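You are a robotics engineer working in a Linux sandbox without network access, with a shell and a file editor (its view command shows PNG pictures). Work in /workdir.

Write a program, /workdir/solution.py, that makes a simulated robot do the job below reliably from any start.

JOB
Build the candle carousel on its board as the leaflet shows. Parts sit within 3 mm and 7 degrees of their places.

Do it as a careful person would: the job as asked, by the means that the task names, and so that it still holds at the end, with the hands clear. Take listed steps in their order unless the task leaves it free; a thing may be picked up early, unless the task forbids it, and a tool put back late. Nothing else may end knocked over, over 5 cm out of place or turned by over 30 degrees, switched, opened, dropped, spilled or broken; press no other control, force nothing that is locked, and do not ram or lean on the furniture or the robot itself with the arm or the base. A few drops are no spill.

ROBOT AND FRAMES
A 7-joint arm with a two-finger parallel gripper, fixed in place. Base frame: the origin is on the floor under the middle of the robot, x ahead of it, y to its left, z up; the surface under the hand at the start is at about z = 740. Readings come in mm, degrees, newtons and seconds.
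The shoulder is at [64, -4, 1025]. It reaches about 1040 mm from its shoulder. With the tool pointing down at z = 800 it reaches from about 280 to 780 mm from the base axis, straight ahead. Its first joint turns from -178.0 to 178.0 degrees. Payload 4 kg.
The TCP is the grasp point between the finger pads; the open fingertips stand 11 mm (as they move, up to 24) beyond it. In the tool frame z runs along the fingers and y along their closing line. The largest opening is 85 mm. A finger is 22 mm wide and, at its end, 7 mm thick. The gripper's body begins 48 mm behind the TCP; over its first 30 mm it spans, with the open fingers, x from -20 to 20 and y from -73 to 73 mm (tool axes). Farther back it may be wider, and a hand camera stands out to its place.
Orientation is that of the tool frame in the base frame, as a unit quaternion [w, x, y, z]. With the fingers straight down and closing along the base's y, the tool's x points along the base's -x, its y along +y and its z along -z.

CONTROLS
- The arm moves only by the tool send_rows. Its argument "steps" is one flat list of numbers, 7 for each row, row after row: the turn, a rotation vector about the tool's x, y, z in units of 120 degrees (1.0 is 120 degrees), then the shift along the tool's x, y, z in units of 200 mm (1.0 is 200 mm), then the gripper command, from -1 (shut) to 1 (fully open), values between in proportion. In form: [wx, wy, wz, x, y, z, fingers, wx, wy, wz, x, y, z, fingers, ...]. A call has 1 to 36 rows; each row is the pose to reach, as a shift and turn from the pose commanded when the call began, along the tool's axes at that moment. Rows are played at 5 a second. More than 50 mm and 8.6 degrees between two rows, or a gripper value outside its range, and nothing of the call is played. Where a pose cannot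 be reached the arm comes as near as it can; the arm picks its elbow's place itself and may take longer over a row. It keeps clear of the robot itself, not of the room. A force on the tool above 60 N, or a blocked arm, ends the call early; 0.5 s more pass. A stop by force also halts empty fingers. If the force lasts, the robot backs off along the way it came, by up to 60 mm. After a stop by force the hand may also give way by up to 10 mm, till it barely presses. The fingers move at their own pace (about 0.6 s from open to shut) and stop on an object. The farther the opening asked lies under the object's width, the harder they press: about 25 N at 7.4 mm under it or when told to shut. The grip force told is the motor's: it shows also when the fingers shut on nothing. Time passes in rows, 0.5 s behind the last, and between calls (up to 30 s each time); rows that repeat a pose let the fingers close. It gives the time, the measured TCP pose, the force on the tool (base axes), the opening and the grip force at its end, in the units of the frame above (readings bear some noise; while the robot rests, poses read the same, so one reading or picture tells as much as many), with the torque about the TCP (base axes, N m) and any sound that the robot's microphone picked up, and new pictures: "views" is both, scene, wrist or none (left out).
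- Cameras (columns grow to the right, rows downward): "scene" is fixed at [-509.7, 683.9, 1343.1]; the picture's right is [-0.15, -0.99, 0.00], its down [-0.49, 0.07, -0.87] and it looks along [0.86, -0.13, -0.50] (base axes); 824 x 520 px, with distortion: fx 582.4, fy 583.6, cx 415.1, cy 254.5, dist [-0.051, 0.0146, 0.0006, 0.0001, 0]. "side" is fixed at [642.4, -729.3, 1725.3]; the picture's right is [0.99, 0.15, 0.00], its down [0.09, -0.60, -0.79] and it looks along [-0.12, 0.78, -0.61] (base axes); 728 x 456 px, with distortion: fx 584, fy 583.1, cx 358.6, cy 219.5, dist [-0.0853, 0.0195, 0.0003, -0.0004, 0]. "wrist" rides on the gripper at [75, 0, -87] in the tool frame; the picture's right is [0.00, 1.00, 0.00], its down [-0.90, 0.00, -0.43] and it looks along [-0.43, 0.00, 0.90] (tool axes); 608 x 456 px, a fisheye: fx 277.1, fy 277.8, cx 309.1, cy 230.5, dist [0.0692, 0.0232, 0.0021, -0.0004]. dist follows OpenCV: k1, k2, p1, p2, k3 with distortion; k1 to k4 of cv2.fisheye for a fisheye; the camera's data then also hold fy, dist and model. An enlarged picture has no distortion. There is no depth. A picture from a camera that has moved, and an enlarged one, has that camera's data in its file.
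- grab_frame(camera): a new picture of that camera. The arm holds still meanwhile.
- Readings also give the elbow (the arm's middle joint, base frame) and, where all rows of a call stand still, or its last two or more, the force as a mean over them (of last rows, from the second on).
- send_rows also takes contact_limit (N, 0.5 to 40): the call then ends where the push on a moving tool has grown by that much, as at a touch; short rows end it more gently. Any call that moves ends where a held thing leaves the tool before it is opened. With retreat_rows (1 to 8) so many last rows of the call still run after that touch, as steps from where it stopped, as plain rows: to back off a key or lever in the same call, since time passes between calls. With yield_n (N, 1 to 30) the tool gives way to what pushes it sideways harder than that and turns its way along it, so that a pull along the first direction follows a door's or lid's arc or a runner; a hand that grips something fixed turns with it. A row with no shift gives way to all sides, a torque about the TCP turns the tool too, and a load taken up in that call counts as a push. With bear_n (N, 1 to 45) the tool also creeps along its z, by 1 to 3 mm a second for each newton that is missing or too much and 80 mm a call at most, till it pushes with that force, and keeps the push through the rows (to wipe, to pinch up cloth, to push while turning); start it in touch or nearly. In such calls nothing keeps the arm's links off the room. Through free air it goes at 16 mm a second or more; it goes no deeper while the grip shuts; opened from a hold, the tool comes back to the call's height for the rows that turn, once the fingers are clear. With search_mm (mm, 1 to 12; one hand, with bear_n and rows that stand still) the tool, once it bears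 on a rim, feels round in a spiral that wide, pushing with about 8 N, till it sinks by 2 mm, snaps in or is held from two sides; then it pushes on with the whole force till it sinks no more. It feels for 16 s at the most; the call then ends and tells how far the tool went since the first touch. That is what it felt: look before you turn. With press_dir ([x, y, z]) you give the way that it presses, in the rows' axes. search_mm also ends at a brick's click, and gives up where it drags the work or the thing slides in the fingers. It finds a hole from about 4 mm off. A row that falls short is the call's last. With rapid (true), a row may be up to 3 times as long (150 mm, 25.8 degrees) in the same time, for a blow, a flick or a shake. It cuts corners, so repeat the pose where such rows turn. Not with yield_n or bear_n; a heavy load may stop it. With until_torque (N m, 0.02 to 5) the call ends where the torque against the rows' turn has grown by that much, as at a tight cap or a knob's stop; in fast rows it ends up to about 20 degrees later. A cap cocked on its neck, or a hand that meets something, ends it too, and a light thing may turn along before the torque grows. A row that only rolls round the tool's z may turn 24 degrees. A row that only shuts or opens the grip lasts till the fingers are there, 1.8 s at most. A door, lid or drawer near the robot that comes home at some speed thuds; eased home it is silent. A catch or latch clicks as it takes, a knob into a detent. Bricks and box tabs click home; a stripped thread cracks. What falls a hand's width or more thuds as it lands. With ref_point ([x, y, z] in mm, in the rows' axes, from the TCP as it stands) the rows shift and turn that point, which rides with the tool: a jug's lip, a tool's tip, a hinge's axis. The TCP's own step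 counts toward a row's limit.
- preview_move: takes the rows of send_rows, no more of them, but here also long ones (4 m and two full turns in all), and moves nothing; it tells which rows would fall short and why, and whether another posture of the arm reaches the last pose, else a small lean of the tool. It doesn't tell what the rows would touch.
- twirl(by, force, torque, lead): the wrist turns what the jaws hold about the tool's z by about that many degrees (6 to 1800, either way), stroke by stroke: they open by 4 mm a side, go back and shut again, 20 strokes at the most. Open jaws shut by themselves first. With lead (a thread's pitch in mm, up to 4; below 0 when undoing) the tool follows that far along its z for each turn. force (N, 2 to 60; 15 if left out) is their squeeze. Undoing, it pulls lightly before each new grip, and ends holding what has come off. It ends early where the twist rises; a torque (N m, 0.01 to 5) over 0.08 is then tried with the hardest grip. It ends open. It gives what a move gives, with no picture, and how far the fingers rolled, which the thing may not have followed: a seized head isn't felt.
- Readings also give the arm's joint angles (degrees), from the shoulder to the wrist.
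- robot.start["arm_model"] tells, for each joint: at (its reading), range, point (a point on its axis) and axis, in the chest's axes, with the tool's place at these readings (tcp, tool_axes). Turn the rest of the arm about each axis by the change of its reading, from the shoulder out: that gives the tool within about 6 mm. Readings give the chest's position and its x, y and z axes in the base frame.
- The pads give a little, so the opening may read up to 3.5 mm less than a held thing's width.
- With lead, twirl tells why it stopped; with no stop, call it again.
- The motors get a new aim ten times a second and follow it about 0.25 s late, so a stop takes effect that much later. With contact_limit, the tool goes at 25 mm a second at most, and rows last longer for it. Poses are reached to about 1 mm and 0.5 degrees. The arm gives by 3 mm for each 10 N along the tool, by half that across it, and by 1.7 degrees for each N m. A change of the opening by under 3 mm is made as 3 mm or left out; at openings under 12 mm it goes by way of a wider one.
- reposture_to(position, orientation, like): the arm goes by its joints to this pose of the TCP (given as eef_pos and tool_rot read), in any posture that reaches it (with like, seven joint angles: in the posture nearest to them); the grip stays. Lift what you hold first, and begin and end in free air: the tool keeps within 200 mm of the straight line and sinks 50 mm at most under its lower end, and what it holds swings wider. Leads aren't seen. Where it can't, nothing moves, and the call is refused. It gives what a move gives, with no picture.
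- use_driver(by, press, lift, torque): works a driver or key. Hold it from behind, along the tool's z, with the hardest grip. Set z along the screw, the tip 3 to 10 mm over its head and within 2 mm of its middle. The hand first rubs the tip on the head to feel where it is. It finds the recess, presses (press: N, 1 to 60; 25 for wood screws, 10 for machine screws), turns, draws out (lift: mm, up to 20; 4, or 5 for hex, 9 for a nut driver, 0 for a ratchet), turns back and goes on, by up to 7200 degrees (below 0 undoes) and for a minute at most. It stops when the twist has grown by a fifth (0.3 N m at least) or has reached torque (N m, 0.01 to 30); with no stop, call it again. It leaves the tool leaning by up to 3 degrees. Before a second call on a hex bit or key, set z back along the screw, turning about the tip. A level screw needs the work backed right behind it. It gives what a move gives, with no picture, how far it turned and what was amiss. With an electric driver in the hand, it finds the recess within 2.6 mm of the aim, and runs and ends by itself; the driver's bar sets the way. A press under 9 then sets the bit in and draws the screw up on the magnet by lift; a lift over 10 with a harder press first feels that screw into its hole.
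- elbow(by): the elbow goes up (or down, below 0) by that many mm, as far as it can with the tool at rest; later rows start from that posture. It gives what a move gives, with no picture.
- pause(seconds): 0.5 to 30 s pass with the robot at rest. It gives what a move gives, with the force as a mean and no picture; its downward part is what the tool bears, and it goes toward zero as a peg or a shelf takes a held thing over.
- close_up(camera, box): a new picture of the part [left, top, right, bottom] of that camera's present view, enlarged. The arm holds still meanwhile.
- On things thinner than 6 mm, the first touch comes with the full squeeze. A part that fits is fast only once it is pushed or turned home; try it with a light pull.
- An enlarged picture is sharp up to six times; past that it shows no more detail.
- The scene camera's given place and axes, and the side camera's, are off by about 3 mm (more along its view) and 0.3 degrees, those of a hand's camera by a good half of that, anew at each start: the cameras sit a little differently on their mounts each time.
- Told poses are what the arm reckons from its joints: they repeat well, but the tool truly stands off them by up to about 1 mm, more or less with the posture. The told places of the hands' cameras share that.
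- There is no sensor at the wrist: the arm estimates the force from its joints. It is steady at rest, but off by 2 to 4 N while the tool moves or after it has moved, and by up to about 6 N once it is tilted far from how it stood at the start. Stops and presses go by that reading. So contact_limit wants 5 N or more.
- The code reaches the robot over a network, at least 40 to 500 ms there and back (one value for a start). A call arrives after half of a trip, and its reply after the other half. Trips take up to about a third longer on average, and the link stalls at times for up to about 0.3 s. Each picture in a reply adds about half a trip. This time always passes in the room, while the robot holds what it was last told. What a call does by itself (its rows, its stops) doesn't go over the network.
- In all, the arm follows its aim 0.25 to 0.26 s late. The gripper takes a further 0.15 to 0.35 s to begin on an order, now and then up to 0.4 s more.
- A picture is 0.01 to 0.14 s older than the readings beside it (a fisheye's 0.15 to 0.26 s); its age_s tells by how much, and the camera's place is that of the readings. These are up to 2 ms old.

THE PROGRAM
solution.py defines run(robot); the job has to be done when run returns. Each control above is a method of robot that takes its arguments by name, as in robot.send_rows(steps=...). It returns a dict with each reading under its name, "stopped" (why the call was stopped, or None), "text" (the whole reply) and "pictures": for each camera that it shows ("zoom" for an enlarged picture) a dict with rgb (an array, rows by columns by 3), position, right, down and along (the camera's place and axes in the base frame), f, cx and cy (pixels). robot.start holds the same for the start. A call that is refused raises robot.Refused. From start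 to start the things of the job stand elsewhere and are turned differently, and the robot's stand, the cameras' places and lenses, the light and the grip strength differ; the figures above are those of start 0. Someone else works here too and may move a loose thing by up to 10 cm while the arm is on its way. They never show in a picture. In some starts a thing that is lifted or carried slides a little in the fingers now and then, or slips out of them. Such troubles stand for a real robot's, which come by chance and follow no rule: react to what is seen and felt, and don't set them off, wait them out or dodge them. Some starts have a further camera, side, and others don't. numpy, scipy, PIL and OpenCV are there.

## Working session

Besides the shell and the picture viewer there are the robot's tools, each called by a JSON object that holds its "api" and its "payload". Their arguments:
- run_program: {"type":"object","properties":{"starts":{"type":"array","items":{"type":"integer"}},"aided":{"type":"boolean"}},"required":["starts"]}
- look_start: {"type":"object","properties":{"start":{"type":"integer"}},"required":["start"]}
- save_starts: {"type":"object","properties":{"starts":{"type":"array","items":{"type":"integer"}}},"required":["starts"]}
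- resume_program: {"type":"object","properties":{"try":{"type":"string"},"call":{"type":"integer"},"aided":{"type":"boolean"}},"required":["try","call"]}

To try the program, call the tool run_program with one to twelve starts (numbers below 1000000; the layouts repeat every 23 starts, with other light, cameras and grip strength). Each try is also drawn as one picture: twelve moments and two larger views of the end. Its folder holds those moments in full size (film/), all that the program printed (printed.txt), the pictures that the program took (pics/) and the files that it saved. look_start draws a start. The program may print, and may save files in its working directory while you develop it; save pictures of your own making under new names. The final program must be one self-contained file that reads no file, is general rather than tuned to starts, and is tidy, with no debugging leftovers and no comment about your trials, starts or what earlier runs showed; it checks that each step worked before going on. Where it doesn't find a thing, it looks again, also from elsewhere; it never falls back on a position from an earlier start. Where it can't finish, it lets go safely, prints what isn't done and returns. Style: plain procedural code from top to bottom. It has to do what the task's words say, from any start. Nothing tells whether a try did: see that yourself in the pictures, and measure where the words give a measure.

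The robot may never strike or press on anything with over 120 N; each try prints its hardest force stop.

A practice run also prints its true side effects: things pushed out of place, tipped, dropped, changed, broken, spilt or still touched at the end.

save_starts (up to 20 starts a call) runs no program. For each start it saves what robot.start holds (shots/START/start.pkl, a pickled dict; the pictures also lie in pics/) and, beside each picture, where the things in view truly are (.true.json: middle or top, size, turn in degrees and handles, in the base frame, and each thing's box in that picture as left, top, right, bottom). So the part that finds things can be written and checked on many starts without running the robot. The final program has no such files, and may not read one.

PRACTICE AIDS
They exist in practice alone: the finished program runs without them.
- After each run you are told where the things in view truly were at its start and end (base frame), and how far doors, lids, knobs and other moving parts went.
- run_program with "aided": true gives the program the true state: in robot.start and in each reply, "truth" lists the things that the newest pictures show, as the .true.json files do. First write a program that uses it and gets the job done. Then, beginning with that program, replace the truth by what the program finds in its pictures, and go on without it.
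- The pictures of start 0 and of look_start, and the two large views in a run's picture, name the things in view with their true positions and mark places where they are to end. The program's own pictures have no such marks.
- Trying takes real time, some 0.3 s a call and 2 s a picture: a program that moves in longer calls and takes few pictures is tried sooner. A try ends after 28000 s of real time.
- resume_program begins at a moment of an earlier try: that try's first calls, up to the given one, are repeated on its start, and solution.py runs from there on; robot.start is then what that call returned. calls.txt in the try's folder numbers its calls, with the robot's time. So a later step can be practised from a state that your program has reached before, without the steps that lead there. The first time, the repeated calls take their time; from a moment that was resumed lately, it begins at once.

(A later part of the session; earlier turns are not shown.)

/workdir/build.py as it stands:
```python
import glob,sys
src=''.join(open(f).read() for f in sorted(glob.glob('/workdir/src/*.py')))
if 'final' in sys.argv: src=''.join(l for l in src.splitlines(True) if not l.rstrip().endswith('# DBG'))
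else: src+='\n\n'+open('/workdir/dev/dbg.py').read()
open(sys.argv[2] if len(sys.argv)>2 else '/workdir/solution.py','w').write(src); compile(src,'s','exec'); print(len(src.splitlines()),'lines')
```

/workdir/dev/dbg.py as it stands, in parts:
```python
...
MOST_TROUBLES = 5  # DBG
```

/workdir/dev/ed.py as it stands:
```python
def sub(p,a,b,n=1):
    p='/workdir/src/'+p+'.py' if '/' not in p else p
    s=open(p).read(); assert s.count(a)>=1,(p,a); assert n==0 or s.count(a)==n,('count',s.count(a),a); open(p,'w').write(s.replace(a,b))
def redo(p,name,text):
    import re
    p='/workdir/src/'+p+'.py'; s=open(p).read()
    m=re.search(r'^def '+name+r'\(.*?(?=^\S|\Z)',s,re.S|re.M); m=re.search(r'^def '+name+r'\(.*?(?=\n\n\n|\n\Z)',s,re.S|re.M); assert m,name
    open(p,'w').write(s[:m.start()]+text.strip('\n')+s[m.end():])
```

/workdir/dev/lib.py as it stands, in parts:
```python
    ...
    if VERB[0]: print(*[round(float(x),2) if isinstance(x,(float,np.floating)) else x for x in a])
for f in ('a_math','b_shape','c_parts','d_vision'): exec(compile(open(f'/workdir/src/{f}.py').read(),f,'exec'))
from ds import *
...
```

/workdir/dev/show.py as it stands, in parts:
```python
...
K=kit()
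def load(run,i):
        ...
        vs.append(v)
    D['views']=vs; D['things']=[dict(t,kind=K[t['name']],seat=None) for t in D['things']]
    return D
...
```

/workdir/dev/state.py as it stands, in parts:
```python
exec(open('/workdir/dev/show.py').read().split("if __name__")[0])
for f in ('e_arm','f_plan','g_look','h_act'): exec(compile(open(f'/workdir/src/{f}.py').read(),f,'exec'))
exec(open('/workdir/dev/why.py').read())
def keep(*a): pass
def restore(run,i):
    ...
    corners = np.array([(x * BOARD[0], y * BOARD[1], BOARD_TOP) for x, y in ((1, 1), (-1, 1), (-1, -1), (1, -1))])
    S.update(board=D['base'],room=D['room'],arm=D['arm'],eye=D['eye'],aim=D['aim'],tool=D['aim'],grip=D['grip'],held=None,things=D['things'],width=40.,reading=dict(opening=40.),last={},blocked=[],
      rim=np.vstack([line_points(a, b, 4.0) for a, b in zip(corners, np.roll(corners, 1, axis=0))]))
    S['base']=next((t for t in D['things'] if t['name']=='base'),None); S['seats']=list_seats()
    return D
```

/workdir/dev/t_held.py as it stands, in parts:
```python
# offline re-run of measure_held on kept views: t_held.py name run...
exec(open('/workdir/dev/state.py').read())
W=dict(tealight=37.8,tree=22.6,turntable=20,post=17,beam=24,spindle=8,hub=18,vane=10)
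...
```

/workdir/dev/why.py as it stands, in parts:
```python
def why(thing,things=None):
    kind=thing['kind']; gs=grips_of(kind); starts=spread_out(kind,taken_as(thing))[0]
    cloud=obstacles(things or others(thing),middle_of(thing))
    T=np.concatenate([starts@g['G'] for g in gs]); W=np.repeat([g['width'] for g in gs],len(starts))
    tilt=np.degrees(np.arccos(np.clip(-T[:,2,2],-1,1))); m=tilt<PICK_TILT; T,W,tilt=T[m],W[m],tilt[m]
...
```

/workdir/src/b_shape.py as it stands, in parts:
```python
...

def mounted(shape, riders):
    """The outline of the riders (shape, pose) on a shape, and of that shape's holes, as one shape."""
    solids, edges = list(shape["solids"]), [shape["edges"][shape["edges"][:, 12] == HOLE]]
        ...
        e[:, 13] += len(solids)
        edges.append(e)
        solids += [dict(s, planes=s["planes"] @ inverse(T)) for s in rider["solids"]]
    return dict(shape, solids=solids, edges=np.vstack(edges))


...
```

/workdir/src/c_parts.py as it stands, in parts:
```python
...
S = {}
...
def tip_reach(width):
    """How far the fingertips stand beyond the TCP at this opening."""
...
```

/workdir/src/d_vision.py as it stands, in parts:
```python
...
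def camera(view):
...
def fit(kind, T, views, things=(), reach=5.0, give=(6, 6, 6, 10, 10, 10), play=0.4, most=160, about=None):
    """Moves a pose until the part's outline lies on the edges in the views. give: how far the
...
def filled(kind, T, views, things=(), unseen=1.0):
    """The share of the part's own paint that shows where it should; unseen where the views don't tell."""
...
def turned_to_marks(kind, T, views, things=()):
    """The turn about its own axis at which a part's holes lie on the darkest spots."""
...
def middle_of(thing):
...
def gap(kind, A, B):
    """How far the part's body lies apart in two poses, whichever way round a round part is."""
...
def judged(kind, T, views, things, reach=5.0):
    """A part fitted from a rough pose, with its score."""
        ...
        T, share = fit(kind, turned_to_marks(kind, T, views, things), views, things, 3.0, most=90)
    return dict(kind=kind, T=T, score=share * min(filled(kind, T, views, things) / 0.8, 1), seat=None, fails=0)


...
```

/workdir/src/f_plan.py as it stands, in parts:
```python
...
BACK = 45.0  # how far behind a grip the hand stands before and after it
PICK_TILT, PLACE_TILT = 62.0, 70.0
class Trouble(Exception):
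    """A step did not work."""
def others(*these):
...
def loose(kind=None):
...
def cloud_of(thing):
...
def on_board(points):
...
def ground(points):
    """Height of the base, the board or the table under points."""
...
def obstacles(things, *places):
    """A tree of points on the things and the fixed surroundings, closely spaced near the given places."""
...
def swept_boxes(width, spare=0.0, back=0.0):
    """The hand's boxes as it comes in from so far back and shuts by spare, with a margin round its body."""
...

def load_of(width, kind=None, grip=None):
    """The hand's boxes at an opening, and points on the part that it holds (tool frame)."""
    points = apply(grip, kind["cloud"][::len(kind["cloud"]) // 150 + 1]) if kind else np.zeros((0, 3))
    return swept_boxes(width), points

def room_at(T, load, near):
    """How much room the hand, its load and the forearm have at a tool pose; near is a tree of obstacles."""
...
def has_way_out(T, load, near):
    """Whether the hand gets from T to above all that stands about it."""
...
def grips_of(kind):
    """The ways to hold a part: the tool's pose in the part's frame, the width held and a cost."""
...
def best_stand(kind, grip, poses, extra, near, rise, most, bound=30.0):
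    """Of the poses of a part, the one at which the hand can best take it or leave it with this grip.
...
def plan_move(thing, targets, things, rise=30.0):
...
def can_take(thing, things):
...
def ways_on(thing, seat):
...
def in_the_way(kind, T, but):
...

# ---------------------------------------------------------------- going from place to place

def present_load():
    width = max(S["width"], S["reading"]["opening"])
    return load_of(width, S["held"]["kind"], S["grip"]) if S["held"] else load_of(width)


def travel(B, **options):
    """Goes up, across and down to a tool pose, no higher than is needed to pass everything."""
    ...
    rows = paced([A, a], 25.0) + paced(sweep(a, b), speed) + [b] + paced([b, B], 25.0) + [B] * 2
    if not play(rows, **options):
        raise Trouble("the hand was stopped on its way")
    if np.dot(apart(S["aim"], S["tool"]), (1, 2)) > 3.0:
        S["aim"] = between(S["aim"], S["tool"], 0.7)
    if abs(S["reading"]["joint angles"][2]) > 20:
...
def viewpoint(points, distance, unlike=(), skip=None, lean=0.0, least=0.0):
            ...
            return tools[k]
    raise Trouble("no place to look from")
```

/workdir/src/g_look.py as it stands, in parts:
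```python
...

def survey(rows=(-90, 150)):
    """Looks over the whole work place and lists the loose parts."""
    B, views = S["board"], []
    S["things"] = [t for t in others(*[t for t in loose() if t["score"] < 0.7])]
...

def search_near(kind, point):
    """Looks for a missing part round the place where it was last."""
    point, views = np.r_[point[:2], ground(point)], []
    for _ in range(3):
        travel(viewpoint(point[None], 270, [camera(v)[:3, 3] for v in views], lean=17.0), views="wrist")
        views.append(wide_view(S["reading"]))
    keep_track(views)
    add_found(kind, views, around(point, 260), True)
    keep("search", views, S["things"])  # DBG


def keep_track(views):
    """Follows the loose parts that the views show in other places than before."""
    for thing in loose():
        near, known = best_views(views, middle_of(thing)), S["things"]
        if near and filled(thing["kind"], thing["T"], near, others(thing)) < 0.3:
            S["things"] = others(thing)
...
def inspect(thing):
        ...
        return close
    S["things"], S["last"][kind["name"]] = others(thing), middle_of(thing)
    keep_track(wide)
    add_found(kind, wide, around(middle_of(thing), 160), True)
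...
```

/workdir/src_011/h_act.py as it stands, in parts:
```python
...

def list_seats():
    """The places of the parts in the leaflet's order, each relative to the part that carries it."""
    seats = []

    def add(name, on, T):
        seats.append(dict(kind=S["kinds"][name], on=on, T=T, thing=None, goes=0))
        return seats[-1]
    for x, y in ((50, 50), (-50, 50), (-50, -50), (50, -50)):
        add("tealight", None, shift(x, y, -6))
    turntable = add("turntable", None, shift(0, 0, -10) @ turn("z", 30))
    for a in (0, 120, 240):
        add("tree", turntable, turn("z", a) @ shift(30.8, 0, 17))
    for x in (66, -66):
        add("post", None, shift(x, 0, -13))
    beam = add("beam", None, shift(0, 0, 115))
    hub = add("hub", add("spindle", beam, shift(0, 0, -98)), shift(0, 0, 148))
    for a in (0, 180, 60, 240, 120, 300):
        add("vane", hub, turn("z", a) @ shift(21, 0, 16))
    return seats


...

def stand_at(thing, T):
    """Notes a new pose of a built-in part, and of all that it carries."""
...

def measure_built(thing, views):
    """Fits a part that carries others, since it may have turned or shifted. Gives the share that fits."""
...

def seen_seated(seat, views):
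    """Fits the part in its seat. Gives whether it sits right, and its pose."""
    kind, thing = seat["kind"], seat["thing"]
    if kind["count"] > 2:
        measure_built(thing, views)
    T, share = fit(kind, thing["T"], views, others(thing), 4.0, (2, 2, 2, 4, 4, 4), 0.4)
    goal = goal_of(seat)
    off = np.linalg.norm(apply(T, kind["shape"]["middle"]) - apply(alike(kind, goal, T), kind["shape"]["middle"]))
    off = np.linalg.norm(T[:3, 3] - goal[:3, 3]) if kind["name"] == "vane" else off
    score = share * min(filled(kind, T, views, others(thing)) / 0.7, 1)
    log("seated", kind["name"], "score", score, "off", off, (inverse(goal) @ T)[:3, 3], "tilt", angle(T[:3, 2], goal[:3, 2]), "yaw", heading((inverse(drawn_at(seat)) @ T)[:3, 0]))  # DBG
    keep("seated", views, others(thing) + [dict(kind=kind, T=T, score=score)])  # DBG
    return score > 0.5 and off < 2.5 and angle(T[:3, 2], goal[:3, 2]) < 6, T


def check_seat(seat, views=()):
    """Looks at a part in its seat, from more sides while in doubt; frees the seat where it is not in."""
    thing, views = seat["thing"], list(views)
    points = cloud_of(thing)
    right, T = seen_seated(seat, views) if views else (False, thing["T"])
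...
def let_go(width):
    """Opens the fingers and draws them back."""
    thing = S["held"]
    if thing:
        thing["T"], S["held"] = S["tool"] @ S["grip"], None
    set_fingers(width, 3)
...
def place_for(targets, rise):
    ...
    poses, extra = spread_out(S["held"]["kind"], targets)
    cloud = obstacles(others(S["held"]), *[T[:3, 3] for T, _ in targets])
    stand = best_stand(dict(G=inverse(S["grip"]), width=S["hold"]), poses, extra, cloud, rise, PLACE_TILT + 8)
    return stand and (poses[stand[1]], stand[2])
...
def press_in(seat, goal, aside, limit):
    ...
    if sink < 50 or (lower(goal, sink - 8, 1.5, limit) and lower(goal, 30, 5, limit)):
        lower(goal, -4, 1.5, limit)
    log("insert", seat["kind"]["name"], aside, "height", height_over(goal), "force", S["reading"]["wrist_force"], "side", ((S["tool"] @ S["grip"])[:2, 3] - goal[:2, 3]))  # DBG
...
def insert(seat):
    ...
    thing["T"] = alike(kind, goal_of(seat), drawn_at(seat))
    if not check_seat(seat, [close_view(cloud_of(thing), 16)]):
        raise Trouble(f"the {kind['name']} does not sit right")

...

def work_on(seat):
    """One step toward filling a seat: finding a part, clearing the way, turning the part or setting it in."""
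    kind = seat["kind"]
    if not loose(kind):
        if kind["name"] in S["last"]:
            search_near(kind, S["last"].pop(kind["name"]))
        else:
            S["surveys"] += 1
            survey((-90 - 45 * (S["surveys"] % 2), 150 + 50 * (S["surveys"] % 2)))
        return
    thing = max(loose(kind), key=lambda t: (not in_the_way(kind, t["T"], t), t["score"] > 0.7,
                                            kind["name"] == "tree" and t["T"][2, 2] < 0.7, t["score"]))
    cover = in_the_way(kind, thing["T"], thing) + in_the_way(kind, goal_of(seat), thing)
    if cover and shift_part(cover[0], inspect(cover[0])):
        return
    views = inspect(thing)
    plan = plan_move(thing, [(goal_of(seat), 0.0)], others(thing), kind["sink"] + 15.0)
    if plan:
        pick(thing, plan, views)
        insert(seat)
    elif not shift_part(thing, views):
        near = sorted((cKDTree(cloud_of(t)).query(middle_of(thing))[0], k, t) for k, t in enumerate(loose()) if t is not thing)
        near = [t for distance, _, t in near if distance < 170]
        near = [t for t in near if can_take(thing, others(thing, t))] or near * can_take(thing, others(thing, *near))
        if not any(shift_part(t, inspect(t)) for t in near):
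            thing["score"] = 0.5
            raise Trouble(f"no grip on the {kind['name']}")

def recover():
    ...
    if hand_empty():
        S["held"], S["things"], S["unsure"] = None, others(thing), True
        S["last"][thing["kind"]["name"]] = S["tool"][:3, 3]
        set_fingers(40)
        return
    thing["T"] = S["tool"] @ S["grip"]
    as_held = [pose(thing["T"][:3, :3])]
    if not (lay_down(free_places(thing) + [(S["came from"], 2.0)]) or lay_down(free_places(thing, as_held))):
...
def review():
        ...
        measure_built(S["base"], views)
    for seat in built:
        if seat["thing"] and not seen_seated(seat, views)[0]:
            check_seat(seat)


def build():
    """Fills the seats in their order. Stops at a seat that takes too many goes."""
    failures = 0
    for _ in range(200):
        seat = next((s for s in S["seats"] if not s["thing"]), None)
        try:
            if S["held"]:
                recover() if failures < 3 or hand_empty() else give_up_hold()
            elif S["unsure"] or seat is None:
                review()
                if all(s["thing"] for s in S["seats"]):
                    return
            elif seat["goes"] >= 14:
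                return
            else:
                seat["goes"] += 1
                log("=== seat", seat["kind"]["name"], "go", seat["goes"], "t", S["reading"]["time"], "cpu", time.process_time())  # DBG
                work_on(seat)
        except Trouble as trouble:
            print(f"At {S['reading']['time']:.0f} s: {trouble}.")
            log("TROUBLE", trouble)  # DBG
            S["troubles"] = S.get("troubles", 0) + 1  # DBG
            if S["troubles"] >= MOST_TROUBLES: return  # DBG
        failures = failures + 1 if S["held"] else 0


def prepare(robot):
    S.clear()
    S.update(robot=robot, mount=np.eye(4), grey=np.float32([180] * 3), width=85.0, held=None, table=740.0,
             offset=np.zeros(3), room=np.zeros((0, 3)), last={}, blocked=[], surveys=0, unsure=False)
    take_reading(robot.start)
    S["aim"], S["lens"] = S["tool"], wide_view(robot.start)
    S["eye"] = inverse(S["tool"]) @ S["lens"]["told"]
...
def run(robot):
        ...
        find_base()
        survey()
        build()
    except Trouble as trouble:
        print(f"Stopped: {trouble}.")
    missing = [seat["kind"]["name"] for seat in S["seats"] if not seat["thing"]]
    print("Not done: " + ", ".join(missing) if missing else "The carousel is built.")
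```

```bash
cd /workdir && cat > /tmp/e.py <<'E'
exec(open('/workdir/dev/ed.py').read())
sub('d_vision','seat=None, fails=0)','seat=None, tries=0)')
sub('b_shape','''def mounted(shape, riders):
    """The outline of the riders (shape, pose) on a shape, and of that shape's holes, as one shape."""''','''def mounted(shape, riders):
    """The edges of a shape's holes and of the riders (shape, pose) near its axis, as one shape."""''')
sub('b_shape','        edges.append(e)\n','        edges.append(e[np.hypot(e[:, 0], e[:, 1]) < 62])\n')
sub('f_plan','''def load_of(width, kind=None, grip=None):
    """The hand's boxes at an opening, and points on the part that it holds (tool frame)."""
    points = apply(grip, kind["cloud"][::len(kind["cloud"]) // 150 + 1]) if kind else np.zeros((0, 3))
    return swept_boxes(width), points''','''def load_of(width, kind=None, grip=None, spare=0.0):
    """The hand's boxes at an opening, and points on the part that it holds (tool frame)."""
    points = apply(grip, kind["cloud"][::len(kind["cloud"]) // 150 + 1]) if kind else np.zeros((0, 3))
    return swept_boxes(width, spare), points''')
redo('f_plan','present_load','''
def present_load():
    if S["held"]:
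        return load_of(S["hold"], S["held"]["kind"], S["grip"])
    return load_of(min(S["width"], S["reading"]["opening"]), spare=abs(S["width"] - S["reading"]["opening"]))
''')
sub('f_plan','''    raise Trouble("no place to look from")''','''    if distance > 450:
        raise Trouble("no place to look from")
    return viewpoint(points, distance + 60, unlike, skip, lean, least)''')
sub('f_plan','''# ---------------------------------------------------------------- going from place to place
''','''def plan_drag(thing):
    """How to draw a part toward open ground with the shut fingertips on its top: the tool's pose and the shift."""
    points, weight = cloud_of(thing), apply(thing["T"], thing["kind"]["weight"])
    top = max(points[np.linalg.norm((points - weight)[:, :2], axis=1) < 10], key=lambda p: p[2])
    near, load = obstacles(others(thing), top), load_of(0.0)
    beside, least = cKDTree(near.data[:, :2]), min(near.query(points)[0].min(), 2.5) - 1

    def promise(way):
        clear = all(near.query(points + share * way)[0].min() > least for share in (0.3, 0.6, 1))
        return (on_board(points + way)[:, 1].min() > -195, clear,
                np.minimum(beside.query((points + way)[:, :2])[0], 40).mean())
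    ways = sorted((28 * turn("z", a)[:3, 0] for a in range(0, 360, 15)), key=promise, reverse=True)
    for way, tilt, bearing, roll in itertools.product(ways[:6], (0, 20, 35, 50), range(0, 360, 30), (0, 90, 180, 270)):
        edge = (7 if roll % 180 else 11) * (tilt > 0)
        T = shift(*top) @ turn("z", bearing) @ turn("y", 180 - tilt) @ shift(-edge, 0, -tip_reach(0)) @ turn("z", roll)
        path = [moved(T, share * way + dz * UP) for share in (0, 0.5, 1) for dz in (0, 20)]
        if (ease(np.array(path)).min() > 3 and all(room_at(A, load, near) > 2.5 for A in path)
                and has_way_out(path[1], load, near)):
            return T, way
    return None


# ---------------------------------------------------------------- going from place to place
''')

# ---- looking
sub('g_look','''def survey(rows=(-90, 150)):
    """Looks over the whole work place and lists the loose parts."""
    B, views = S["board"], []''','''def survey():
    """Looks over the whole work place, from other places than the last time, and lists the loose parts."""
    B, views, rows = S["board"], [], ((-90, 150), (-135, 200), (-40, 110))[S["surveys"] % 3]
    S["surveys"] += 1''')
redo('g_look','search_near','''
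def search_near(kind, point):
    """Looks for a missing part round the place where it was last, also on top of what is built."""
    point, views = np.r_[point[:2], ground(point)], []
    for _ in range(3):
        travel(viewpoint(point[None], 290, [camera(v)[:3, 3] for v in views], lean=25.0), views="wrist")
        views.append(wide_view(S["reading"]))
    keep_track(views)
    add_found(kind, views, around(point, 300), True)
    tops = [on_board(cloud_of(t))[:, 2].max() for t in S["things"] if t["seat"] and t["kind"]["name"] in ("tealight", "beam", "vane")]
    for level in np.unique(np.round(np.divide(tops, 30)) * 30):
        add_found(kind, views, around(S["board"][:3, 3], 130), True, level=level)
    keep("search", views, S["things"])  # DBG
    if lacking(kind):
        survey()
''')

# ---- seats
redo('h_act','list_seats','''
def list_seats():
    """The places of the parts in the leaflet's order, each relative to the part that carries it.
    pins: the seats whose parts can't be taken out while this one is filled."""
    seats = []

    def add(name, on, T, pins=()):
        seats.append(dict(kind=S["kinds"][name], on=on, T=T, pins=[on, *pins], thing=None, goes=0))
        return seats[-1]
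    for x, y in ((50, 50), (-50, 50), (-50, -50), (50, -50)):
        add("tealight", None, shift(x, y, -6))
    turntable = add("turntable", None, shift(0, 0, -10) @ turn("z", 30))
    for a in (0, 120, 240):
        add("tree", turntable, turn("z", a) @ shift(30.8, 0, 17))
    beam = add("beam", None, shift(0, 0, 115), [add("post", None, shift(x, 0, -13)) for x in (66, -66)])
    hub = add("hub", add("spindle", beam, shift(0, 0, -97), [turntable]), shift(0, 0, 148))
    for a in (0, 180, 300, 120, 60, 240):
        add("vane", hub, turn("z", a) @ shift(21, 0, 16))
    return seats
''')
redo('h_act','stand_at','''
def riders_of(thing):
    return [seat["thing"] for seat in S["seats"] if seat["thing"] and carrier(seat) is thing]


def stand_at(thing, T):
    """Notes a new pose of a built-in part, and of all that it carries."""
    for rider in riders_of(thing):
        stand_at(rider, T @ inverse(thing["T"]) @ rider["T"])
    thing["T"] = T


def built_in(*but):
    return [t for t in others(*but) if t["seat"] or t is S["held"]]


def measure_turn(thing, views, but):
    """Fits how the turntable or the hub is turned, going by its holes and by the parts that stand in them."""
    kind, T = thing["kind"], thing["T"]
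    seats = [s for s in S["seats"] if carrier(s) is thing and s is not but]
    riders = [s for s in seats if s["thing"]]
    cover = built_in(thing, *[s["thing"] for s in riders])
    whole = dict(shape=mounted(kind["shape"], [(s["kind"]["shape"], s["T"]) for s in riders]))

    def turned(T):
        return fit(whole, T, views, cover, 4.0, (0.2, 0.2, 0.1, 0.1, 0.1, 5), 0.2, 700, about=T[:3, 3])
    T, share = turned(T if riders else turned_to_marks(kind, T, views, cover))
    if riders and share < 0.6:
        wide, turns = views + [wide_view()], [thing["T"] @ turn("z", a) for a in wrap(np.arange(0, 360, 4))]
        shown = [sum((filled(s["kind"], A @ s["T"], wide, cover, 0.5) - 0.5) * (1 if s["thing"] else -1) for s in seats)
                 for A in turns]
        best = min((A for A, value in zip(turns, shown) if value > max(shown) - 0.05), key=lambda A: apart(A, T)[1])
        T, share = max((T, share + 0.05), turned(best), key=lambda result: result[1])
        log("   scanned", share, max(shown))  # DBG
    log("   turn share", share, "by", heading((inverse(thing["T"]) @ T)[:3, 0]))  # DBG
    if share > 0.3:
        stand_at(thing, thing["T"] @ turn("z", heading((inverse(thing["T"]) @ T)[:3, 0])))
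''')
redo('h_act','measure_built','''
def measure_built(thing, views, but=None):
    """Fits a part that carries others, since it may have turned or shifted; the part in the seat
    named last is not relied on. Gives the share of the outline that fits."""
    kind, before = thing["kind"], thing["T"]
    give = np.array({"base": (1, 1, 0.3, 0.01, 0.01, 1), "spindle": (1, 1, 0.3, 0.6, 0.6, 0.1),
                     "beam": (1, 1, 0.3, 0.1, 0.1, 1)}.get(kind["name"], (1, 1, 0.2, 0.5, 0.5, 0.01)))
    T, share = fit(kind, before, views, built_in(thing), 3.0, give, 0.1, 260)
    if share < 0.55:
        T, share = max((T, share), fit(kind, before, views, built_in(thing), 10.0, give * [5, 5, 1, 1, 1, 3], 0.1, 260),
                       key=lambda result: result[1])
    if kind["count"] > 2 and share > 0.25:
        stand_at(thing, T)
        measure_turn(thing, views, but)
        T, share = fit(kind, thing["T"], views, built_in(thing), 1.5, give, 0.1, 400)
    log("built", kind["name"], "share", share, "moved", T[:3, 3] - before[:3, 3], np.degrees(rotvec(T[:3, :3] @ before[:3, :3].T)), "yaw", heading((inverse(S["board"]) @ T)[:3, 0]), "at", on_board(T[:3, 3]), "tilt", angle(T[:3, 2], UP))  # DBG
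    keep("built", views, built_in(thing) + [dict(kind=kind, T=T, score=share)])  # DBG
    stand_at(thing, T if share > 0.4 else before)
    return share
''')
redo('h_act','seen_seated','''
def seen_seated(seat, views):
    """Fits the part in its seat. Gives its pose, and a word for what the views show:
    right, wrong, gone or unclear."""
    kind, thing = seat["kind"], seat["thing"]
    if seat["on"] and seat["on"]["kind"]["count"] > 2:
        measure_built(carrier(seat), views, seat)
    if kind["count"] > 2:
        measure_built(thing, views)
    T, share = fit(kind, thing["T"], views, others(thing), 4.0, (2, 2, 2, 4, 4, 4), 0.4)
    goal, point = alike(kind, goal_of(seat), T), kind["shape"]["middle"] * (kind["name"] != "vane")
    off, tilt = apply(T, point) - apply(goal, point), angle(T[:3, 2], goal[:3, 2])
    painted, sway = filled(kind, T, views, others(thing)), 12 if kind["name"] in ("beam", "spindle", "hub") else 4
    log("seated", kind["name"], "share", share, "painted", painted, "off", off, "tilt", tilt, "yaw", heading((inverse(drawn_at(seat)) @ T)[:3, 0]))  # DBG
    keep("seated", views, others(thing) + [dict(kind=kind, T=T, score=share)])  # DBG
    if share * min(painted / 0.7, 1) > 0.5:
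        return T, "right" if np.hypot(*off[:2]) < sway and abs(off[2]) < 3 and tilt < 6.5 else "wrong"
    return T, "unclear" if painted > 0.55 else "gone"
''')
redo('h_act','check_seat','''
def check_seat(seat, views):
    """Looks at a part in its seat, from more sides while in doubt; frees the seat where it is not in."""
    thing, kind, close = seat["thing"], seat["kind"], views * (len(views) == 1)
    points = cloud_of(thing)
    T, word = seen_seated(seat, views)
    if any(s["thing"] and any(pinned is seat for pinned in s["pins"]) for s in S["seats"]):
        return True
    while word != "right" and len(close) < 3:
        travel(viewpoint(points, 160 + kind["shape"]["radius"], [camera(v)[:3, 3] for v in close], thing, 40.0))
        close.append(close_view(points, 16))
        T, word = seen_seated(seat, close)
    if word == "unclear":
        found = max((judged(kind, A, close, others(thing), 10.0) for A in [T] + rivals(thing, close)), key=lambda t: t["score"])
        if found["score"] > 0.7 and gap(kind, found["T"], thing["T"]) > 8:
            T, word = found["T"], "wrong"
    if word in ("wrong", "gone"):
        seat["thing"] = None
        thing.update(seat=None, T=T, score=0.6)
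    if word == "gone":
        lose(thing)
    return seat["thing"] is not None
''')
sub('g_look','''    S["things"], S["last"][kind["name"]] = others(thing), middle_of(thing)
''','''    lose(thing)
''')
sub('g_look','def keep_track(views):','''def lose(thing):
    """Strikes a part off the list and notes where to look for it."""
    S["things"] = others(thing)
    S["lost"].append((thing["kind"], middle_of(thing)))


def keep_track(views):''')

# ---- acting
redo('h_act','pick','''
def grasp(thing, plan, views):
    """Shuts the fingers on the part as planned, after a last look. Gives the part's pose in the tool's frame."""
    kind, width = thing["kind"], plan["width"]
    held_at = inverse(thing["T"]) @ plan["tool"]
    log("plan", kind["name"], plan["cost"], plan["parts"], "spare", plan["spare"], "tilts", angle(plan["tool"][:3, 2], -UP), angle(plan["place"][:3, 2], -UP), "tcp in part", plan["G"][:3, 3])  # DBG
    S["width"] = width + plan["spare"]
    S["shunned"].append(plan["tool"])
    travel(plan["tool"] @ shift(0, 0, -BACK))
    view = close_view(cloud_of(thing), 14)
    painted = filled(kind, thing["T"], [view], others(thing))
    T, share = fit(kind, thing["T"], views + [view], others(thing), 2.5)
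    T, share = fit(kind, T, [view], others(thing), 1.5, (0.5, 0.5, 0.3, 0.3, 0.3, 0.5), 0.1)
    log("last look", kind["name"], "painted", painted, "share", share, "moved", gap(kind, thing["T"], T))  # DBG
    keep("last", [view], others(thing) + [dict(kind=kind, T=T, score=share)])  # DBG
    if share < 0.4 or (painted < 0.5 and share < 0.7):
        raise Trouble(f"the {kind['name']} is not seen where it was")
    stand_at(thing, T)
    start, there = S["aim"], T @ held_at
    move(aim_for(there @ shift(0, 0, 8 - BACK)), 8, rest=1)
    if not move(aim_for(there), 5, rest=1, contact_limit=10) and apart(S["tool"], there)[0] > 2.0:
        move(start, 8)
        raise Trouble(f"the hand met something at the {kind['name']}")
    set_fingers(width - kind.get("squeeze", width), 3)
    if hand_empty() or not -4.0 < S["reading"]["opening"] - width < 3.0:
        let_go(width + plan["spare"] + 4)
        raise Trouble(f"the fingers missed the {kind['name']}")
    S["shunned"].pop()
    return moved(inverse(plan["G"]), (inverse(S["tool"]) @ there)[:3, 3] * [1, 0, 1])


def pick(thing, plan, views):
    """Takes the part as planned and lifts it clear."""
    S["grip"] = grasp(thing, plan, views)
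    S["held"], S["hold"], S["came from"] = thing, plan["width"], thing["T"]
    if not move(moved(S["aim"], 30 * UP), 6, rest=2):
        check_hold()
        raise Trouble(f"the {thing['kind']['name']} could not be lifted")
    measure_held()


def drag(thing):
    """Draws a part that the fingers can't get round a little way toward open ground."""
    plan = plan_drag(thing)
    if plan is None:
        raise Trouble(f"the hand can't get at the {thing['kind']['name']}")
    T, way = plan
    log("drag", thing["kind"]["name"], on_board(T[:3, 3]), way @ S["board"][:3, :3], "tilt", angle(T[:3, 2], -UP))  # DBG
    S["width"] = 0.0
    travel(moved(T, 20 * UP))
    move(aim_for(moved(T, 5 * UP)), 5, rest=1)
    move(moved(S["aim"], -8 * UP), 1.5, rest=1, contact_limit=6)
    move(moved(S["aim"], (S["tool"][2, 3] - S["aim"][2, 3] - 1.5) * UP), 2, rest=1)
    move(moved(S["aim"], way), 3, rest=1, contact_limit=20)
    move(moved(S["aim"], 22 * UP), 5, rest=1)
    thing["T"] = moved(thing["T"], 0.6 * way)
''')
sub('h_act','''    cloud = obstacles(others(S["held"]), *[T[:3, 3] for T, _ in targets])
    stand = best_stand(dict(G=inverse(S["grip"]), width=S["hold"]), poses, extra, cloud, rise, PLACE_TILT + 8)''','''    near, grip = obstacles(others(S["held"]), *[T[:3, 3] for T, _ in targets]), dict(G=inverse(S["grip"]), width=S["hold"])
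    stand = best_stand(S["held"]["kind"], grip, poses, extra, near, rise, PLACE_TILT + 8)''')
sub('h_act','lower(goal, -4, 1.5, limit)','lower(goal, -2, 1.5, limit)')
sub('h_act','''    if not check_seat(seat, [close_view(cloud_of(thing), 16)]):
        raise Trouble(f"the {kind['name']} does not sit right")''','''    points = np.vstack([cloud_of(t) for t in [thing] + [carrier(seat)] * (kind["name"] in ("tree", "vane"))])
    if not check_seat(seat, [close_view(points, 16)]):
        S["unsure"] = True
        raise Trouble(f"the {kind['name']} does not sit right")
    S["unsure"] |= all(s["thing"] for s in S["seats"])


def off_true(seat):
    """By what turn about its axis and by what shift the turntable or the hub would come to the leaflet's pose."""
    T = seat["thing"]["T"]
    wanted = alike(seat["kind"], drawn_at(seat), T)
    return wrap(heading(wanted[:3, 0]) - heading(T[:3, 0])), (wanted[:3, 3] - T[:3, 3]) * [1, 1, 0]


def crooked():
    """The seats of the turntable and the hub, where these need setting straight."""
    sway = 2.0 if all(s["thing"] for s in S["seats"]) else 4.0
    return [s for s in S["seats"] if s["thing"] and s["kind"]["count"] > 2 and s["goes"] < 8
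            and (abs(off_true(s)[0]) > 3.5 or np.linalg.norm(off_true(s)[1]) > sway)]


def straighten(seat):
    """Turns and shifts the turntable or the hub to the leaflet's pose, holding it or a part that stands in it."""
    thing, views = seat["thing"], []
    for _ in range(2):
        travel(viewpoint(cloud_of(thing), 220, [camera(v)[:3, 3] for v in views], thing, 25.0))
        views.append(close_view(cloud_of(thing), 30))
    measure_built(thing, views)
    if not any(s is seat for s in crooked()):
        return
    (degrees, by), centre = off_true(seat), thing["T"][:3, 3]
    log("straighten", thing["kind"]["name"], degrees, by)  # DBG
    steps = [shift(*(centre + share * by)) @ turn("z", share * degrees) @ shift(*-centre) for share in np.linspace(0, 1, 9)]
    near = obstacles(others(thing, *riders_of(thing)), centre)
    for handle in [thing] + riders_of(thing):
        plan = plan_move(handle, [(handle["T"], 0.0)], others(handle))
        if plan and all(ease(D @ plan["tool"]) > 0 and room_at(D @ plan["tool"], load_of(plan["width"], spare=plan["spare"]), near) > 2
                        for D in steps):
            grasp(handle, plan, views)
            play(paced([D @ S["aim"] for D in steps], 2.0, 3.0) + [steps[-1] @ S["aim"]] * 2, contact_limit=15)
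            let_go(plan["width"] + plan["spare"])
            stand_at(thing, steps[-1] @ thing["T"])
            S["unsure"] = True
            return
    raise Trouble(f"no grip to set the {thing['kind']['name']} straight")''')
redo('h_act','work_on','''
def work_on(seat):
    """One step toward filling a seat: finding a part, clearing the way, turning the part or setting it in.
    Parts near the base come first, since the carousel grows over them."""
    kind = seat["kind"]
    if not loose(kind):
        survey()
        return
    thing = min(loose(kind), key=lambda t: (t["tries"] // 3, bool(in_the_way(kind, t["T"], t)), t["score"] < 0.55,
                                            kind["name"] == "tree" and t["T"][2, 2] > 0.7,
                                            np.linalg.norm(on_board(middle_of(t))[:2])))
    thing["tries"] += 1
    cover = in_the_way(kind, thing["T"], thing) + in_the_way(kind, goal_of(seat), thing)
    if cover and shift_part(cover[0], inspect(cover[0])):
        return
    views = inspect(thing)
    plan = plan_move(thing, [(goal_of(seat), 0.0)], others(thing), kind["sink"] + 15.0)
    if plan:
        pick(thing, plan, views)
        insert(seat)
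    elif not shift_part(thing, views):
        near = sorted((cKDTree(cloud_of(t)).query(middle_of(thing))[0], k, t) for k, t in enumerate(loose()) if t is not thing)
        near = [t for distance, _, t in near if distance < 130] * (not can_take(thing, others(thing)))
        near = [t for t in near if can_take(thing, others(thing, t))] or near * can_take(thing, others(thing, *near))
        if not any(shift_part(t, inspect(t)) for t in near):
            drag(thing)
''')
sub('h_act','''        S["held"], S["things"], S["unsure"] = None, others(thing), True
        S["last"][thing["kind"]["name"]] = S["tool"][:3, 3]
        set_fingers(40)
        return
    thing["T"] = S["tool"] @ S["grip"]
''','''        S["held"], S["unsure"] = None, True
        lose(thing)
        set_fingers(40)
        return
''')
sub('h_act','''    thing = S["held"]
    if hand_empty():''','''    thing = S["held"]
    thing["T"] = S["tool"] @ S["grip"]
    if hand_empty():''')
sub('h_act','''    for seat in built:
        if seat["thing"] and not seen_seated(seat, views)[0]:
            check_seat(seat)''','''    for seat in reversed(built):
        check_seat(seat, views)''')
redo('h_act','build','''
def build():
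    """Fills the seats in their order. Stops at a seat that takes too many goes."""
    failures = 0
    for _ in range(250):
        seat = next((s for s in S["seats"] if not s["thing"]), None)
        try:
            if S["held"]:
                recover() if failures < 3 or hand_empty() else give_up_hold()
            elif S["lost"]:
                kind, point = S["lost"].pop()
                if lacking(kind):
                    search_near(kind, point)
            elif S["unsure"]:
                review()
            elif crooked():
                seat = crooked()[0]
                seat["goes"] += 1
                straighten(seat)
            elif seat is None or seat["goes"] >= 16:
                return
            else:
                seat["goes"] += 1
                log("=== seat", seat["kind"]["name"], "go", seat["goes"], "t", S["reading"]["time"], "cpu", time.process_time())  # DBG
                work_on(seat)
        except (Trouble, S["robot"].Refused) as trouble:
            print(f"At {S['reading']['time']:.0f} s: {trouble}.")
            log("TROUBLE", trouble)  # DBG
            S["troubles"] = S.get("troubles", 0) + 1  # DBG
            if S["troubles"] >= MOST_TROUBLES: return  # DBG
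        failures = failures + 1 if S["held"] else 0
''')
sub('h_act','last={}, blocked=[],','lost=[], blocked=[], shunned=[],')
sub('h_act','''        survey()
        build()
''','''        survey()
        if any(lacking(seat["kind"]) for seat in S["seats"]):
            survey()
        build()
        travel(viewpoint(S["board"][None, :3, 3], 450, least=S["board"][2, 3] + 300))
''')
sub('f_plan','''    if not play(rows, **options):
        raise''','''    if not play(rows, **options):
        if S["held"]:
            check_hold()
        raise''')
sub('/workdir/dev/state.py','last={},blocked=[],','lost=[],blocked=[],shunned=[],surveys=0,unsure=False,')
sub('/workdir/dev/show.py',"dict(t,kind=K[t['name']],seat=None)","dict(t,kind=K[t['name']],seat=None,tries=0)")
sub('/workdir/dev/why.py',"middle_of(thing))\n    T=","middle_of(thing)).data\n    T=")
E
python /tmp/e.py && python build.py && cat >> dev/state.py <<'E'
def reseat(tol=12):
    """assigns the restored seated things to seats (by nearest pose)"""
    for t in S['things']:
        if t['name']=='base' : t['seat']=None
    for seat in S['seats']:
        if carrier(seat) is None: continue
        g=goal_of(seat); c=[t for t in S['things'] if t['kind'] is seat['kind'] and t['seat'] is None and np.linalg.norm(t['T'][:3,3]-g[:3,3])<tol]
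        if c: seat['thing']=c[0]; c[0]['seat']=seat
E
cat > /tmp/a.py <<'E'
exec(open('/workdir/dev/state.py').read())
import re
def wide_view(): return D['views'][0]
ims=[]
for run in sys.argv[1:]:
  ids=[int(f.split('/')[-1][:3]) for f in sorted(glob.glob(f'/workdir/runs/{run}/keep/*built*'))]
  for i in ids:
    D=restore(run,i); th=D['things'][-1]
    if th['name'] not in ('hub','turntable'): continue
    S['base']=dict(kind=K['base'],T=D['base'],seat=None,name='base'); S['things']=[S['base']]+D['things']
    # vanes were noted relative to the previous hub pose: rebuild from the old riders
    rid=[t for t in D['things'] if t['seated'] and t['name']==('vane' if th['name']=='hub' else 'tree')]
    held=[t for t in D['things'][:-1] if not t['seated']]; S['held']=held[0] if held else None
    if not rid: continue
    y0=heading((inverse(S['board'])@th['T'])[:3,0])
    Tn=S['board']@(shift(0,0,166) if th['name']=='hub' else shift(0,0,-10)@turn('z',30))
    th['T']=moved(Tn,(th['T'][:3,3]-Tn[:3,3])*[1,1,0]); seats=[s for s in S['seats'] if s['on'] and s['on']['kind'] is th['kind']]
    seats[0]['on']['thing']=th; th['seat']=seats[0]['on']
    for t in D['things']:
        if t['seated']: t['seat']=t['seat'] or True
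    old=[0,180,60,240,120,300] if th['name']=='hub' else [0,120,240]
    for t,a in zip(rid,old):
        s=min(seats,key=lambda s:abs(wrap(heading(s['T'][:3,3])-a))); s['thing']=t; t['seat']=s; t['T']=goal_of(s)
    t0=time.time(); out=[]
    def log(*a):
        if 'turn share' in a[0] or 'scanned' in a[0]: out.append(round(float(a[1]),2))
    sh=measure_built(th,D['views'])
    print(run,i,th['name'],len(rid),len(D['views']),'old yaw %.1f new %.1f'%(y0,heading((inverse(S['board'])@th['T'])[:3,0])),on_board(th['T'][:3,3]),round(sh,2),out,'%.1fs'%(time.time()-t0))
E
python /tmp/a.py 011_start5 011_start7 011_start11
```

```text
2069 lines
011_start5 45 turntable 1 1 old yaw 29.6 new 29.7 [-1.49  0.16 -9.92] 0.95 [0.78] 0.1s
011_start5 51 turntable 2 1 old yaw 28.9 new 29.4 [ 0.06  0.36 -9.99] 0.97 [0.82] 0.2s
011_start5 98 hub 1 1 old yaw 0.7 new 0.3 [  0.01   0.   166.16] 0.96 [0.96] 0.1s
011_start5 104 hub 2 1 old yaw 0.9 new 0.5 [ -0.05   1.5  166.08] 0.92 [0.68] 0.1s
011_start5 110 hub 3 1 old yaw 6.0 new 0.9 [ -0.16   1.14 166.1 ] 0.86 [0.72] 0.1s
011_start5 111 hub 3 1 old yaw 0.9 new 0.8 [ -0.07   0.89 166.09] 0.9 [0.7] 0.1s
011_start5 112 hub 3 1 old yaw 0.3 new 0.9 [ -0.06   1.01 166.09] 0.88 [0.79] 0.1s
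011_start5 118 hub 4 1 old yaw -56.3 new 0.6 [ -0.81   1.84 166.07] 0.9 [0.63, 0.63] 3.2s
011_start5 119 hub 4 1 old yaw 2.7 new 0.6 [ -0.79   1.63 166.1 ] 0.93 [0.6, 0.6] 3.2s
011_start5 120 hub 4 1 old yaw 0.6 new 0.6 [ -0.92   1.83 166.08] 0.91 [0.62] 0.1s
011_start5 129 hub 4 1 old yaw -10.3 new 0.4 [ -1.22   2.07 166.1 ] 0.86 [0.45, 0.45] 3.4s
011_start5 130 hub 4 1 old yaw -9.8 new 1.0 [ -1.07   2.05 166.12] 0.9 [0.48, 0.48] 3.7s
011_start5 132 hub 4 1 old yaw -11.6 new 0.9 [ -1.17   2.08 166.1 ] 0.9 [0.51, 0.51] 3.7s
011_start5 134 hub 4 1 old yaw -10.7 new 0.9 [ -1.23   2.03 166.09] 0.9 [0.49, 0.49] 3.6s
011_start5 136 hub 4 1 old yaw -10.0 new 0.1 [ -1.17   2.19 166.08] 0.88 [0.41, 0.41] 3.6s
011_start5 138 hub 4 1 old yaw -15.2 new 0.4 [ -1.26   7.71 166.07] 0.87 [0.42, 0.42] 3.7s
011_start5 139 hub 4 1 old yaw -7.0 new 0.4 [ -1.22   7.84 166.06] 0.88 [0.41, 0.41] 3.7s
011_start5 140 hub 4 1 old yaw -10.3 new 0.5 [ -1.32   7.76 166.02] 0.88 [0.46, 0.46] 2.1s
011_start5 142 hub 4 1 old yaw -11.9 new 0.4 [ -1.18   9.17 166.  ] 0.77 [0.45, 0.45] 2.0s
011_start7 51 turntable 1 1 old yaw 29.0 new 28.6 [-0.43  0.07 -9.91] 0.95 [0.75] 0.1s
011_start7 57 turntable 2 1 old yaw 28.4 new 28.2 [ 0.61 -0.25 -9.92] 0.98 [0.71] 0.1s
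011_start7 102 hub 1 1 old yaw 0.3 new 0.2 [  0.03  -0.01 166.13] 0.89 [0.93] 0.1s
011_start7 108 hub 2 1 old yaw -11.6 new 0.2 [  0.31  -0.66 166.13] 0.91 [0.65] 0.1s
011_start7 109 hub 2 1 old yaw -4.6 new 0.9 [  0.26  -0.66 166.13] 0.88 [0.61, 0.61] 2.9s
011_start7 110 hub 2 1 old yaw -6.0 new 0.4 [  0.34  -0.63 166.11] 0.92 [0.7] 0.1s
011_start7 116 hub 3 1 old yaw -1.2 new -6.2 [ -0.14   0.71 166.17] 0.94 [0.68] 0.1s
011_start7 117 hub 3 1 old yaw 0.1 new -6.0 [ -0.16   0.88 166.14] 0.94 [0.66] 0.1s
011_start7 119 hub 3 1 old yaw -3.0 new -0.1 [ -0.15   3.33 166.08] 0.7 [0.67] 0.1s
011_start7 120 hub 3 1 old yaw 7.7 new 0.1 [  0.05   3.41 166.1 ] 0.79 [0.61] 0.1s
011_start7 121 hub 3 1 old yaw 2.4 new 0.4 [  0.01   3.48 166.08] 0.7 [0.59, 0.59] 3.1s
011_start11 52 turntable 1 1 old yaw 30.2 new 30.4 [-0.78  0.59 -9.9 ] 0.97 [0.8] 0.1s
011_start11 58 turntable 2 1 old yaw 35.7 new 31.1 [ 0.22  0.35 -9.83] 0.98 [0.68] 0.2s
011_start11 103 hub 1 1 old yaw 0.3 new 0.2 [ -0.58   0.7  166.12] 0.91 [0.91] 0.1s
011_start11 109 hub 2 1 old yaw -7.0 new 0.2 [ -1.33   0.97 166.14] 0.93 [0.71] 0.1s
011_start11 110 hub 2 1 old yaw -26.8 new 0.2 [ -1.05   1.09 166.15] 0.93 [0.72] 0.1s
011_start11 111 hub 2 1 old yaw 0.4 new 0.4 [ -0.74   0.8  166.17] 0.87 [0.91] 0.1s
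011_start11 121 hub 3 1 old yaw -21.8 new 0.5 [ -0.55   0.92 166.14] 0.93 [0.67] 0.1s
011_start11 122 hub 3 1 old yaw 3.6 new 0.9 [ -0.92   1.28 166.09] 0.74 [0.68] 0.1s
011_start11 123 hub 3 1 old yaw 0.6 new 0.4 [ -0.57   0.71 166.13] 0.92 [0.68] 0.1s
```

```bash
cd /workdir && sed -i 's/if riders and share < 0.6:/if riders and share < 0.5:/' src/h_act.py && sed -e "s/th\['T'\]=moved(Tn,/th['T']=moved(Tn@turn('z',ERR),/" -e "s/^ims=\[\]/ERR=float(sys.argv.pop(1))/" -e "s/for i in ids:/for i in ids[::3]:/" /tmp/a.py > /tmp/b.py && for e in 8 -25 60; do python /tmp/b.py $e 011_start11 | cut -c13-; done
cat > /tmp/c.py <<'E'
exec(open('/workdir/dev/state.py').read())
D=restore('011_start3',76); th=S['things'][-1]; reseat()
t0=time.time(); print('take',can_take(th,others(th)),time.time()-t0)
T,way=plan_drag(th); print(on_board(T[:3,3]),way@S['board'][:3,:3],angle(T[:3,2],-UP),time.time()-t0)
D=restore('011_start5',153); reseat(); print([(s['kind']['name'],bool(s['thing'])) for s in S['seats']][-9:])
hub=S['seats'][12]['thing']; t0=time.time()
p=plan_move(hub,[(hub['T'],0.)],others(hub)); print(p and (p['cost'],p['parts'],p['G'][:3,3],p['spare']),time.time()-t0)
for th in loose():
    t0=time.time(); p=plan_move(th,[(goal_of(seat_for(th)),0.)],others(th),29.); print(th['name'],on_board(middle_of(th)),p and p['cost'],time.time()-t0)
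    for n,targets in enumerate(ways_on(th,seat_for(th))):
        p=plan_move(th,targets,others(th)); print('  ',n,len(targets),p and p['cost'],time.time()-t0)
        if p: break
E
python /tmp/c.py
```

```text
109 hub 2 1 old yaw -7.0 new 0.2 [ -1.32   0.98 166.14] 0.93 [0.67] 0.1s
121 hub 3 1 old yaw -21.8 new 0.7 [ -0.54   0.91 166.14] 0.93 [0.65] 0.1s
109 hub 2 1 old yaw -7.0 new -25.0 [ -1.35   0.99 166.12] 0.68 [0.2, 0.2] 3.3s
121 hub 3 1 old yaw -21.8 new -25.0 [ -0.55   0.97 166.11] 0.67 [0.2, 0.2] 3.2s
109 hub 2 1 old yaw -7.0 new 62.3 [ -1.37   0.98 166.11] 0.7 [0.34, 0.34] 2.8s
121 hub 3 1 old yaw -21.8 new 60.7 [ -0.56   0.94 166.13] 0.7 [0.63] 0.1s
take False 2.1658730506896973
[279.18  90.97  33.78] [27.06 -7.19  0.01] 20.00000000031485 2.3432347774505615
[('beam', True), ('spindle', True), ('hub', True), ('vane', True), ('vane', True), ('vane', False), ('vane', False), ('vane', True), ('vane', True)]
(np.float64(2.2964946799580845), (np.float64(2.0555555555555554), np.float64(0.12046956220126447), np.float64(0.12046956220126447)), array([-0.  , -0.  , 24.49]), 10.0) 7.527815580368042
vane [-199.45  -91.6    -6.16] None 1.6415245532989502
   0 19 None 38.21800971031189
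   1 21 None 104.88297510147095
   2 0 None 140.71436262130737
vane [-315.5   -50.7    -7.04] None 0.0013642311096191406
   0 22 None 17.747403144836426
   1 26 None 55.47011876106262
   2 0 None 73.5363175868988
```

```bash
cd /workdir && cat > /tmp/c.py <<'E'
exec(open('/workdir/dev/state.py').read())
D=restore('011_start5',153); reseat()
for th in loose():
    why(th); print(can_take(th,others(th)))
k=K['vane']
print(len(grips_of(k)))
for r in k['rests']: print(r[2,:3].round(2), round(-apply(r,k['shape']['corners'])[:,2].min(),1), 'block centre height',round((apply(r,[10,0,6])[2]-apply(r,k['shape']['corners'])[:,2].min()),1))
from collections import defaultdict
d=defaultdict(list)
for g in grips_of(k): d[(g['width'],tuple(g['G'][:3,2].round(2)))].append(round(g['cost'],1))
for kk,v in d.items(): print(kk[0],np.array(kk[1]),len(v),min(v))
E
python /tmp/c.py
```

```text
vane at [-199.45  -91.6    -6.16] r 344 up [0.13 0.99 0.03] low 0.1 n 870 ease ok 661 max 43.0 ground ok 244 both 201 hand max 25.0 136 of 201
True
vane at [-315.5   -50.7    -7.04] r 442 up [ 0.    0.2  -0.98] low -0.6 n 1520 ease ok 855 max 46.0 ground ok 249 both 124 hand max 25.0 118 of 124
True
1092
[1. 0. 0.] 5.0 block centre height 15.0
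[0.14 0.97 0.2 ] 5.4 block centre height 8.0
[ 0.13 -0.86 -0.5 ] 10.8 block centre height 9.1
[ 0.1  -0.97  0.2 ] 5.3 block centre height 7.5
[0.   0.52 0.85] 12.8 block centre height 17.9
[-0.    0.21 -0.98] 12.8 block centre height 6.9
[ 0.   -0.88  0.48] 8.2 block centre height 11.1
[-0.07  0.41 -0.91] 15.0 block centre height 8.8
[-0.13 -0.64  0.76] 12.2 block centre height 15.4
9.8 [1. 0. 0.] 42 0.2
9.8 [ 0.97  0.   -0.26] 42 0.2
9.8 [ 0.87  0.   -0.5 ] 42 0.2
9.8 [ 0.71  0.   -0.71] 42 0.2
9.8 [ 0.5   0.   -0.87] 42 0.2
9.8 [ 0.26  0.   -0.97] 42 0.2
9.8 [ 0.  0. -1.] 42 0.2
9.8 [-0.26  0.   -0.97] 42 0.2
9.8 [-0.5   0.   -0.87] 28 0.2
9.8 [-0.71  0.   -0.71] 28 0.2
9.8 [-0.87  0.   -0.5 ] 14 0.4
9.8 [-0.71  0.    0.71] 14 0.4
9.8 [-0.5   0.    0.87] 28 0.2
9.8 [-0.26  0.    0.97] 42 0.2
9.8 [-0.  0.  1.] 42 0.2
9.8 [0.26 0.   0.97] 42 0.2
9.8 [0.5  0.   0.87] 42 0.2
9.8 [0.71 0.   0.71] 42 0.2
9.8 [0.87 0.   0.5 ] 42 0.2
9.8 [0.97 0.   0.26] 42 0.2
12 [0.71 0.71 0.  ] 14 0.9
12 [0.5  0.87 0.  ] 14 0.9
12 [0.26 0.97 0.  ] 28 0.7
12 [0. 1. 0.] 28 0.8
12 [-0.26  0.97  0.  ] 32 0.7
12 [-0.5   0.87  0.  ] 34 0.8
12 [-0.71  0.71  0.  ] 26 0.8
12 [-0.71 -0.71  0.  ] 26 0.7
12 [-0.5  -0.87  0.  ] 32 0.8
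12 [-0.26 -0.97  0.  ] 32 0.7
12 [-0. -1.  0.] 28 0.8
12 [ 0.26 -0.97  0.  ] 28 0.7
12 [ 0.5  -0.87  0.  ] 14 0.9
12 [ 0.71 -0.71  0.  ] 14 0.9
```

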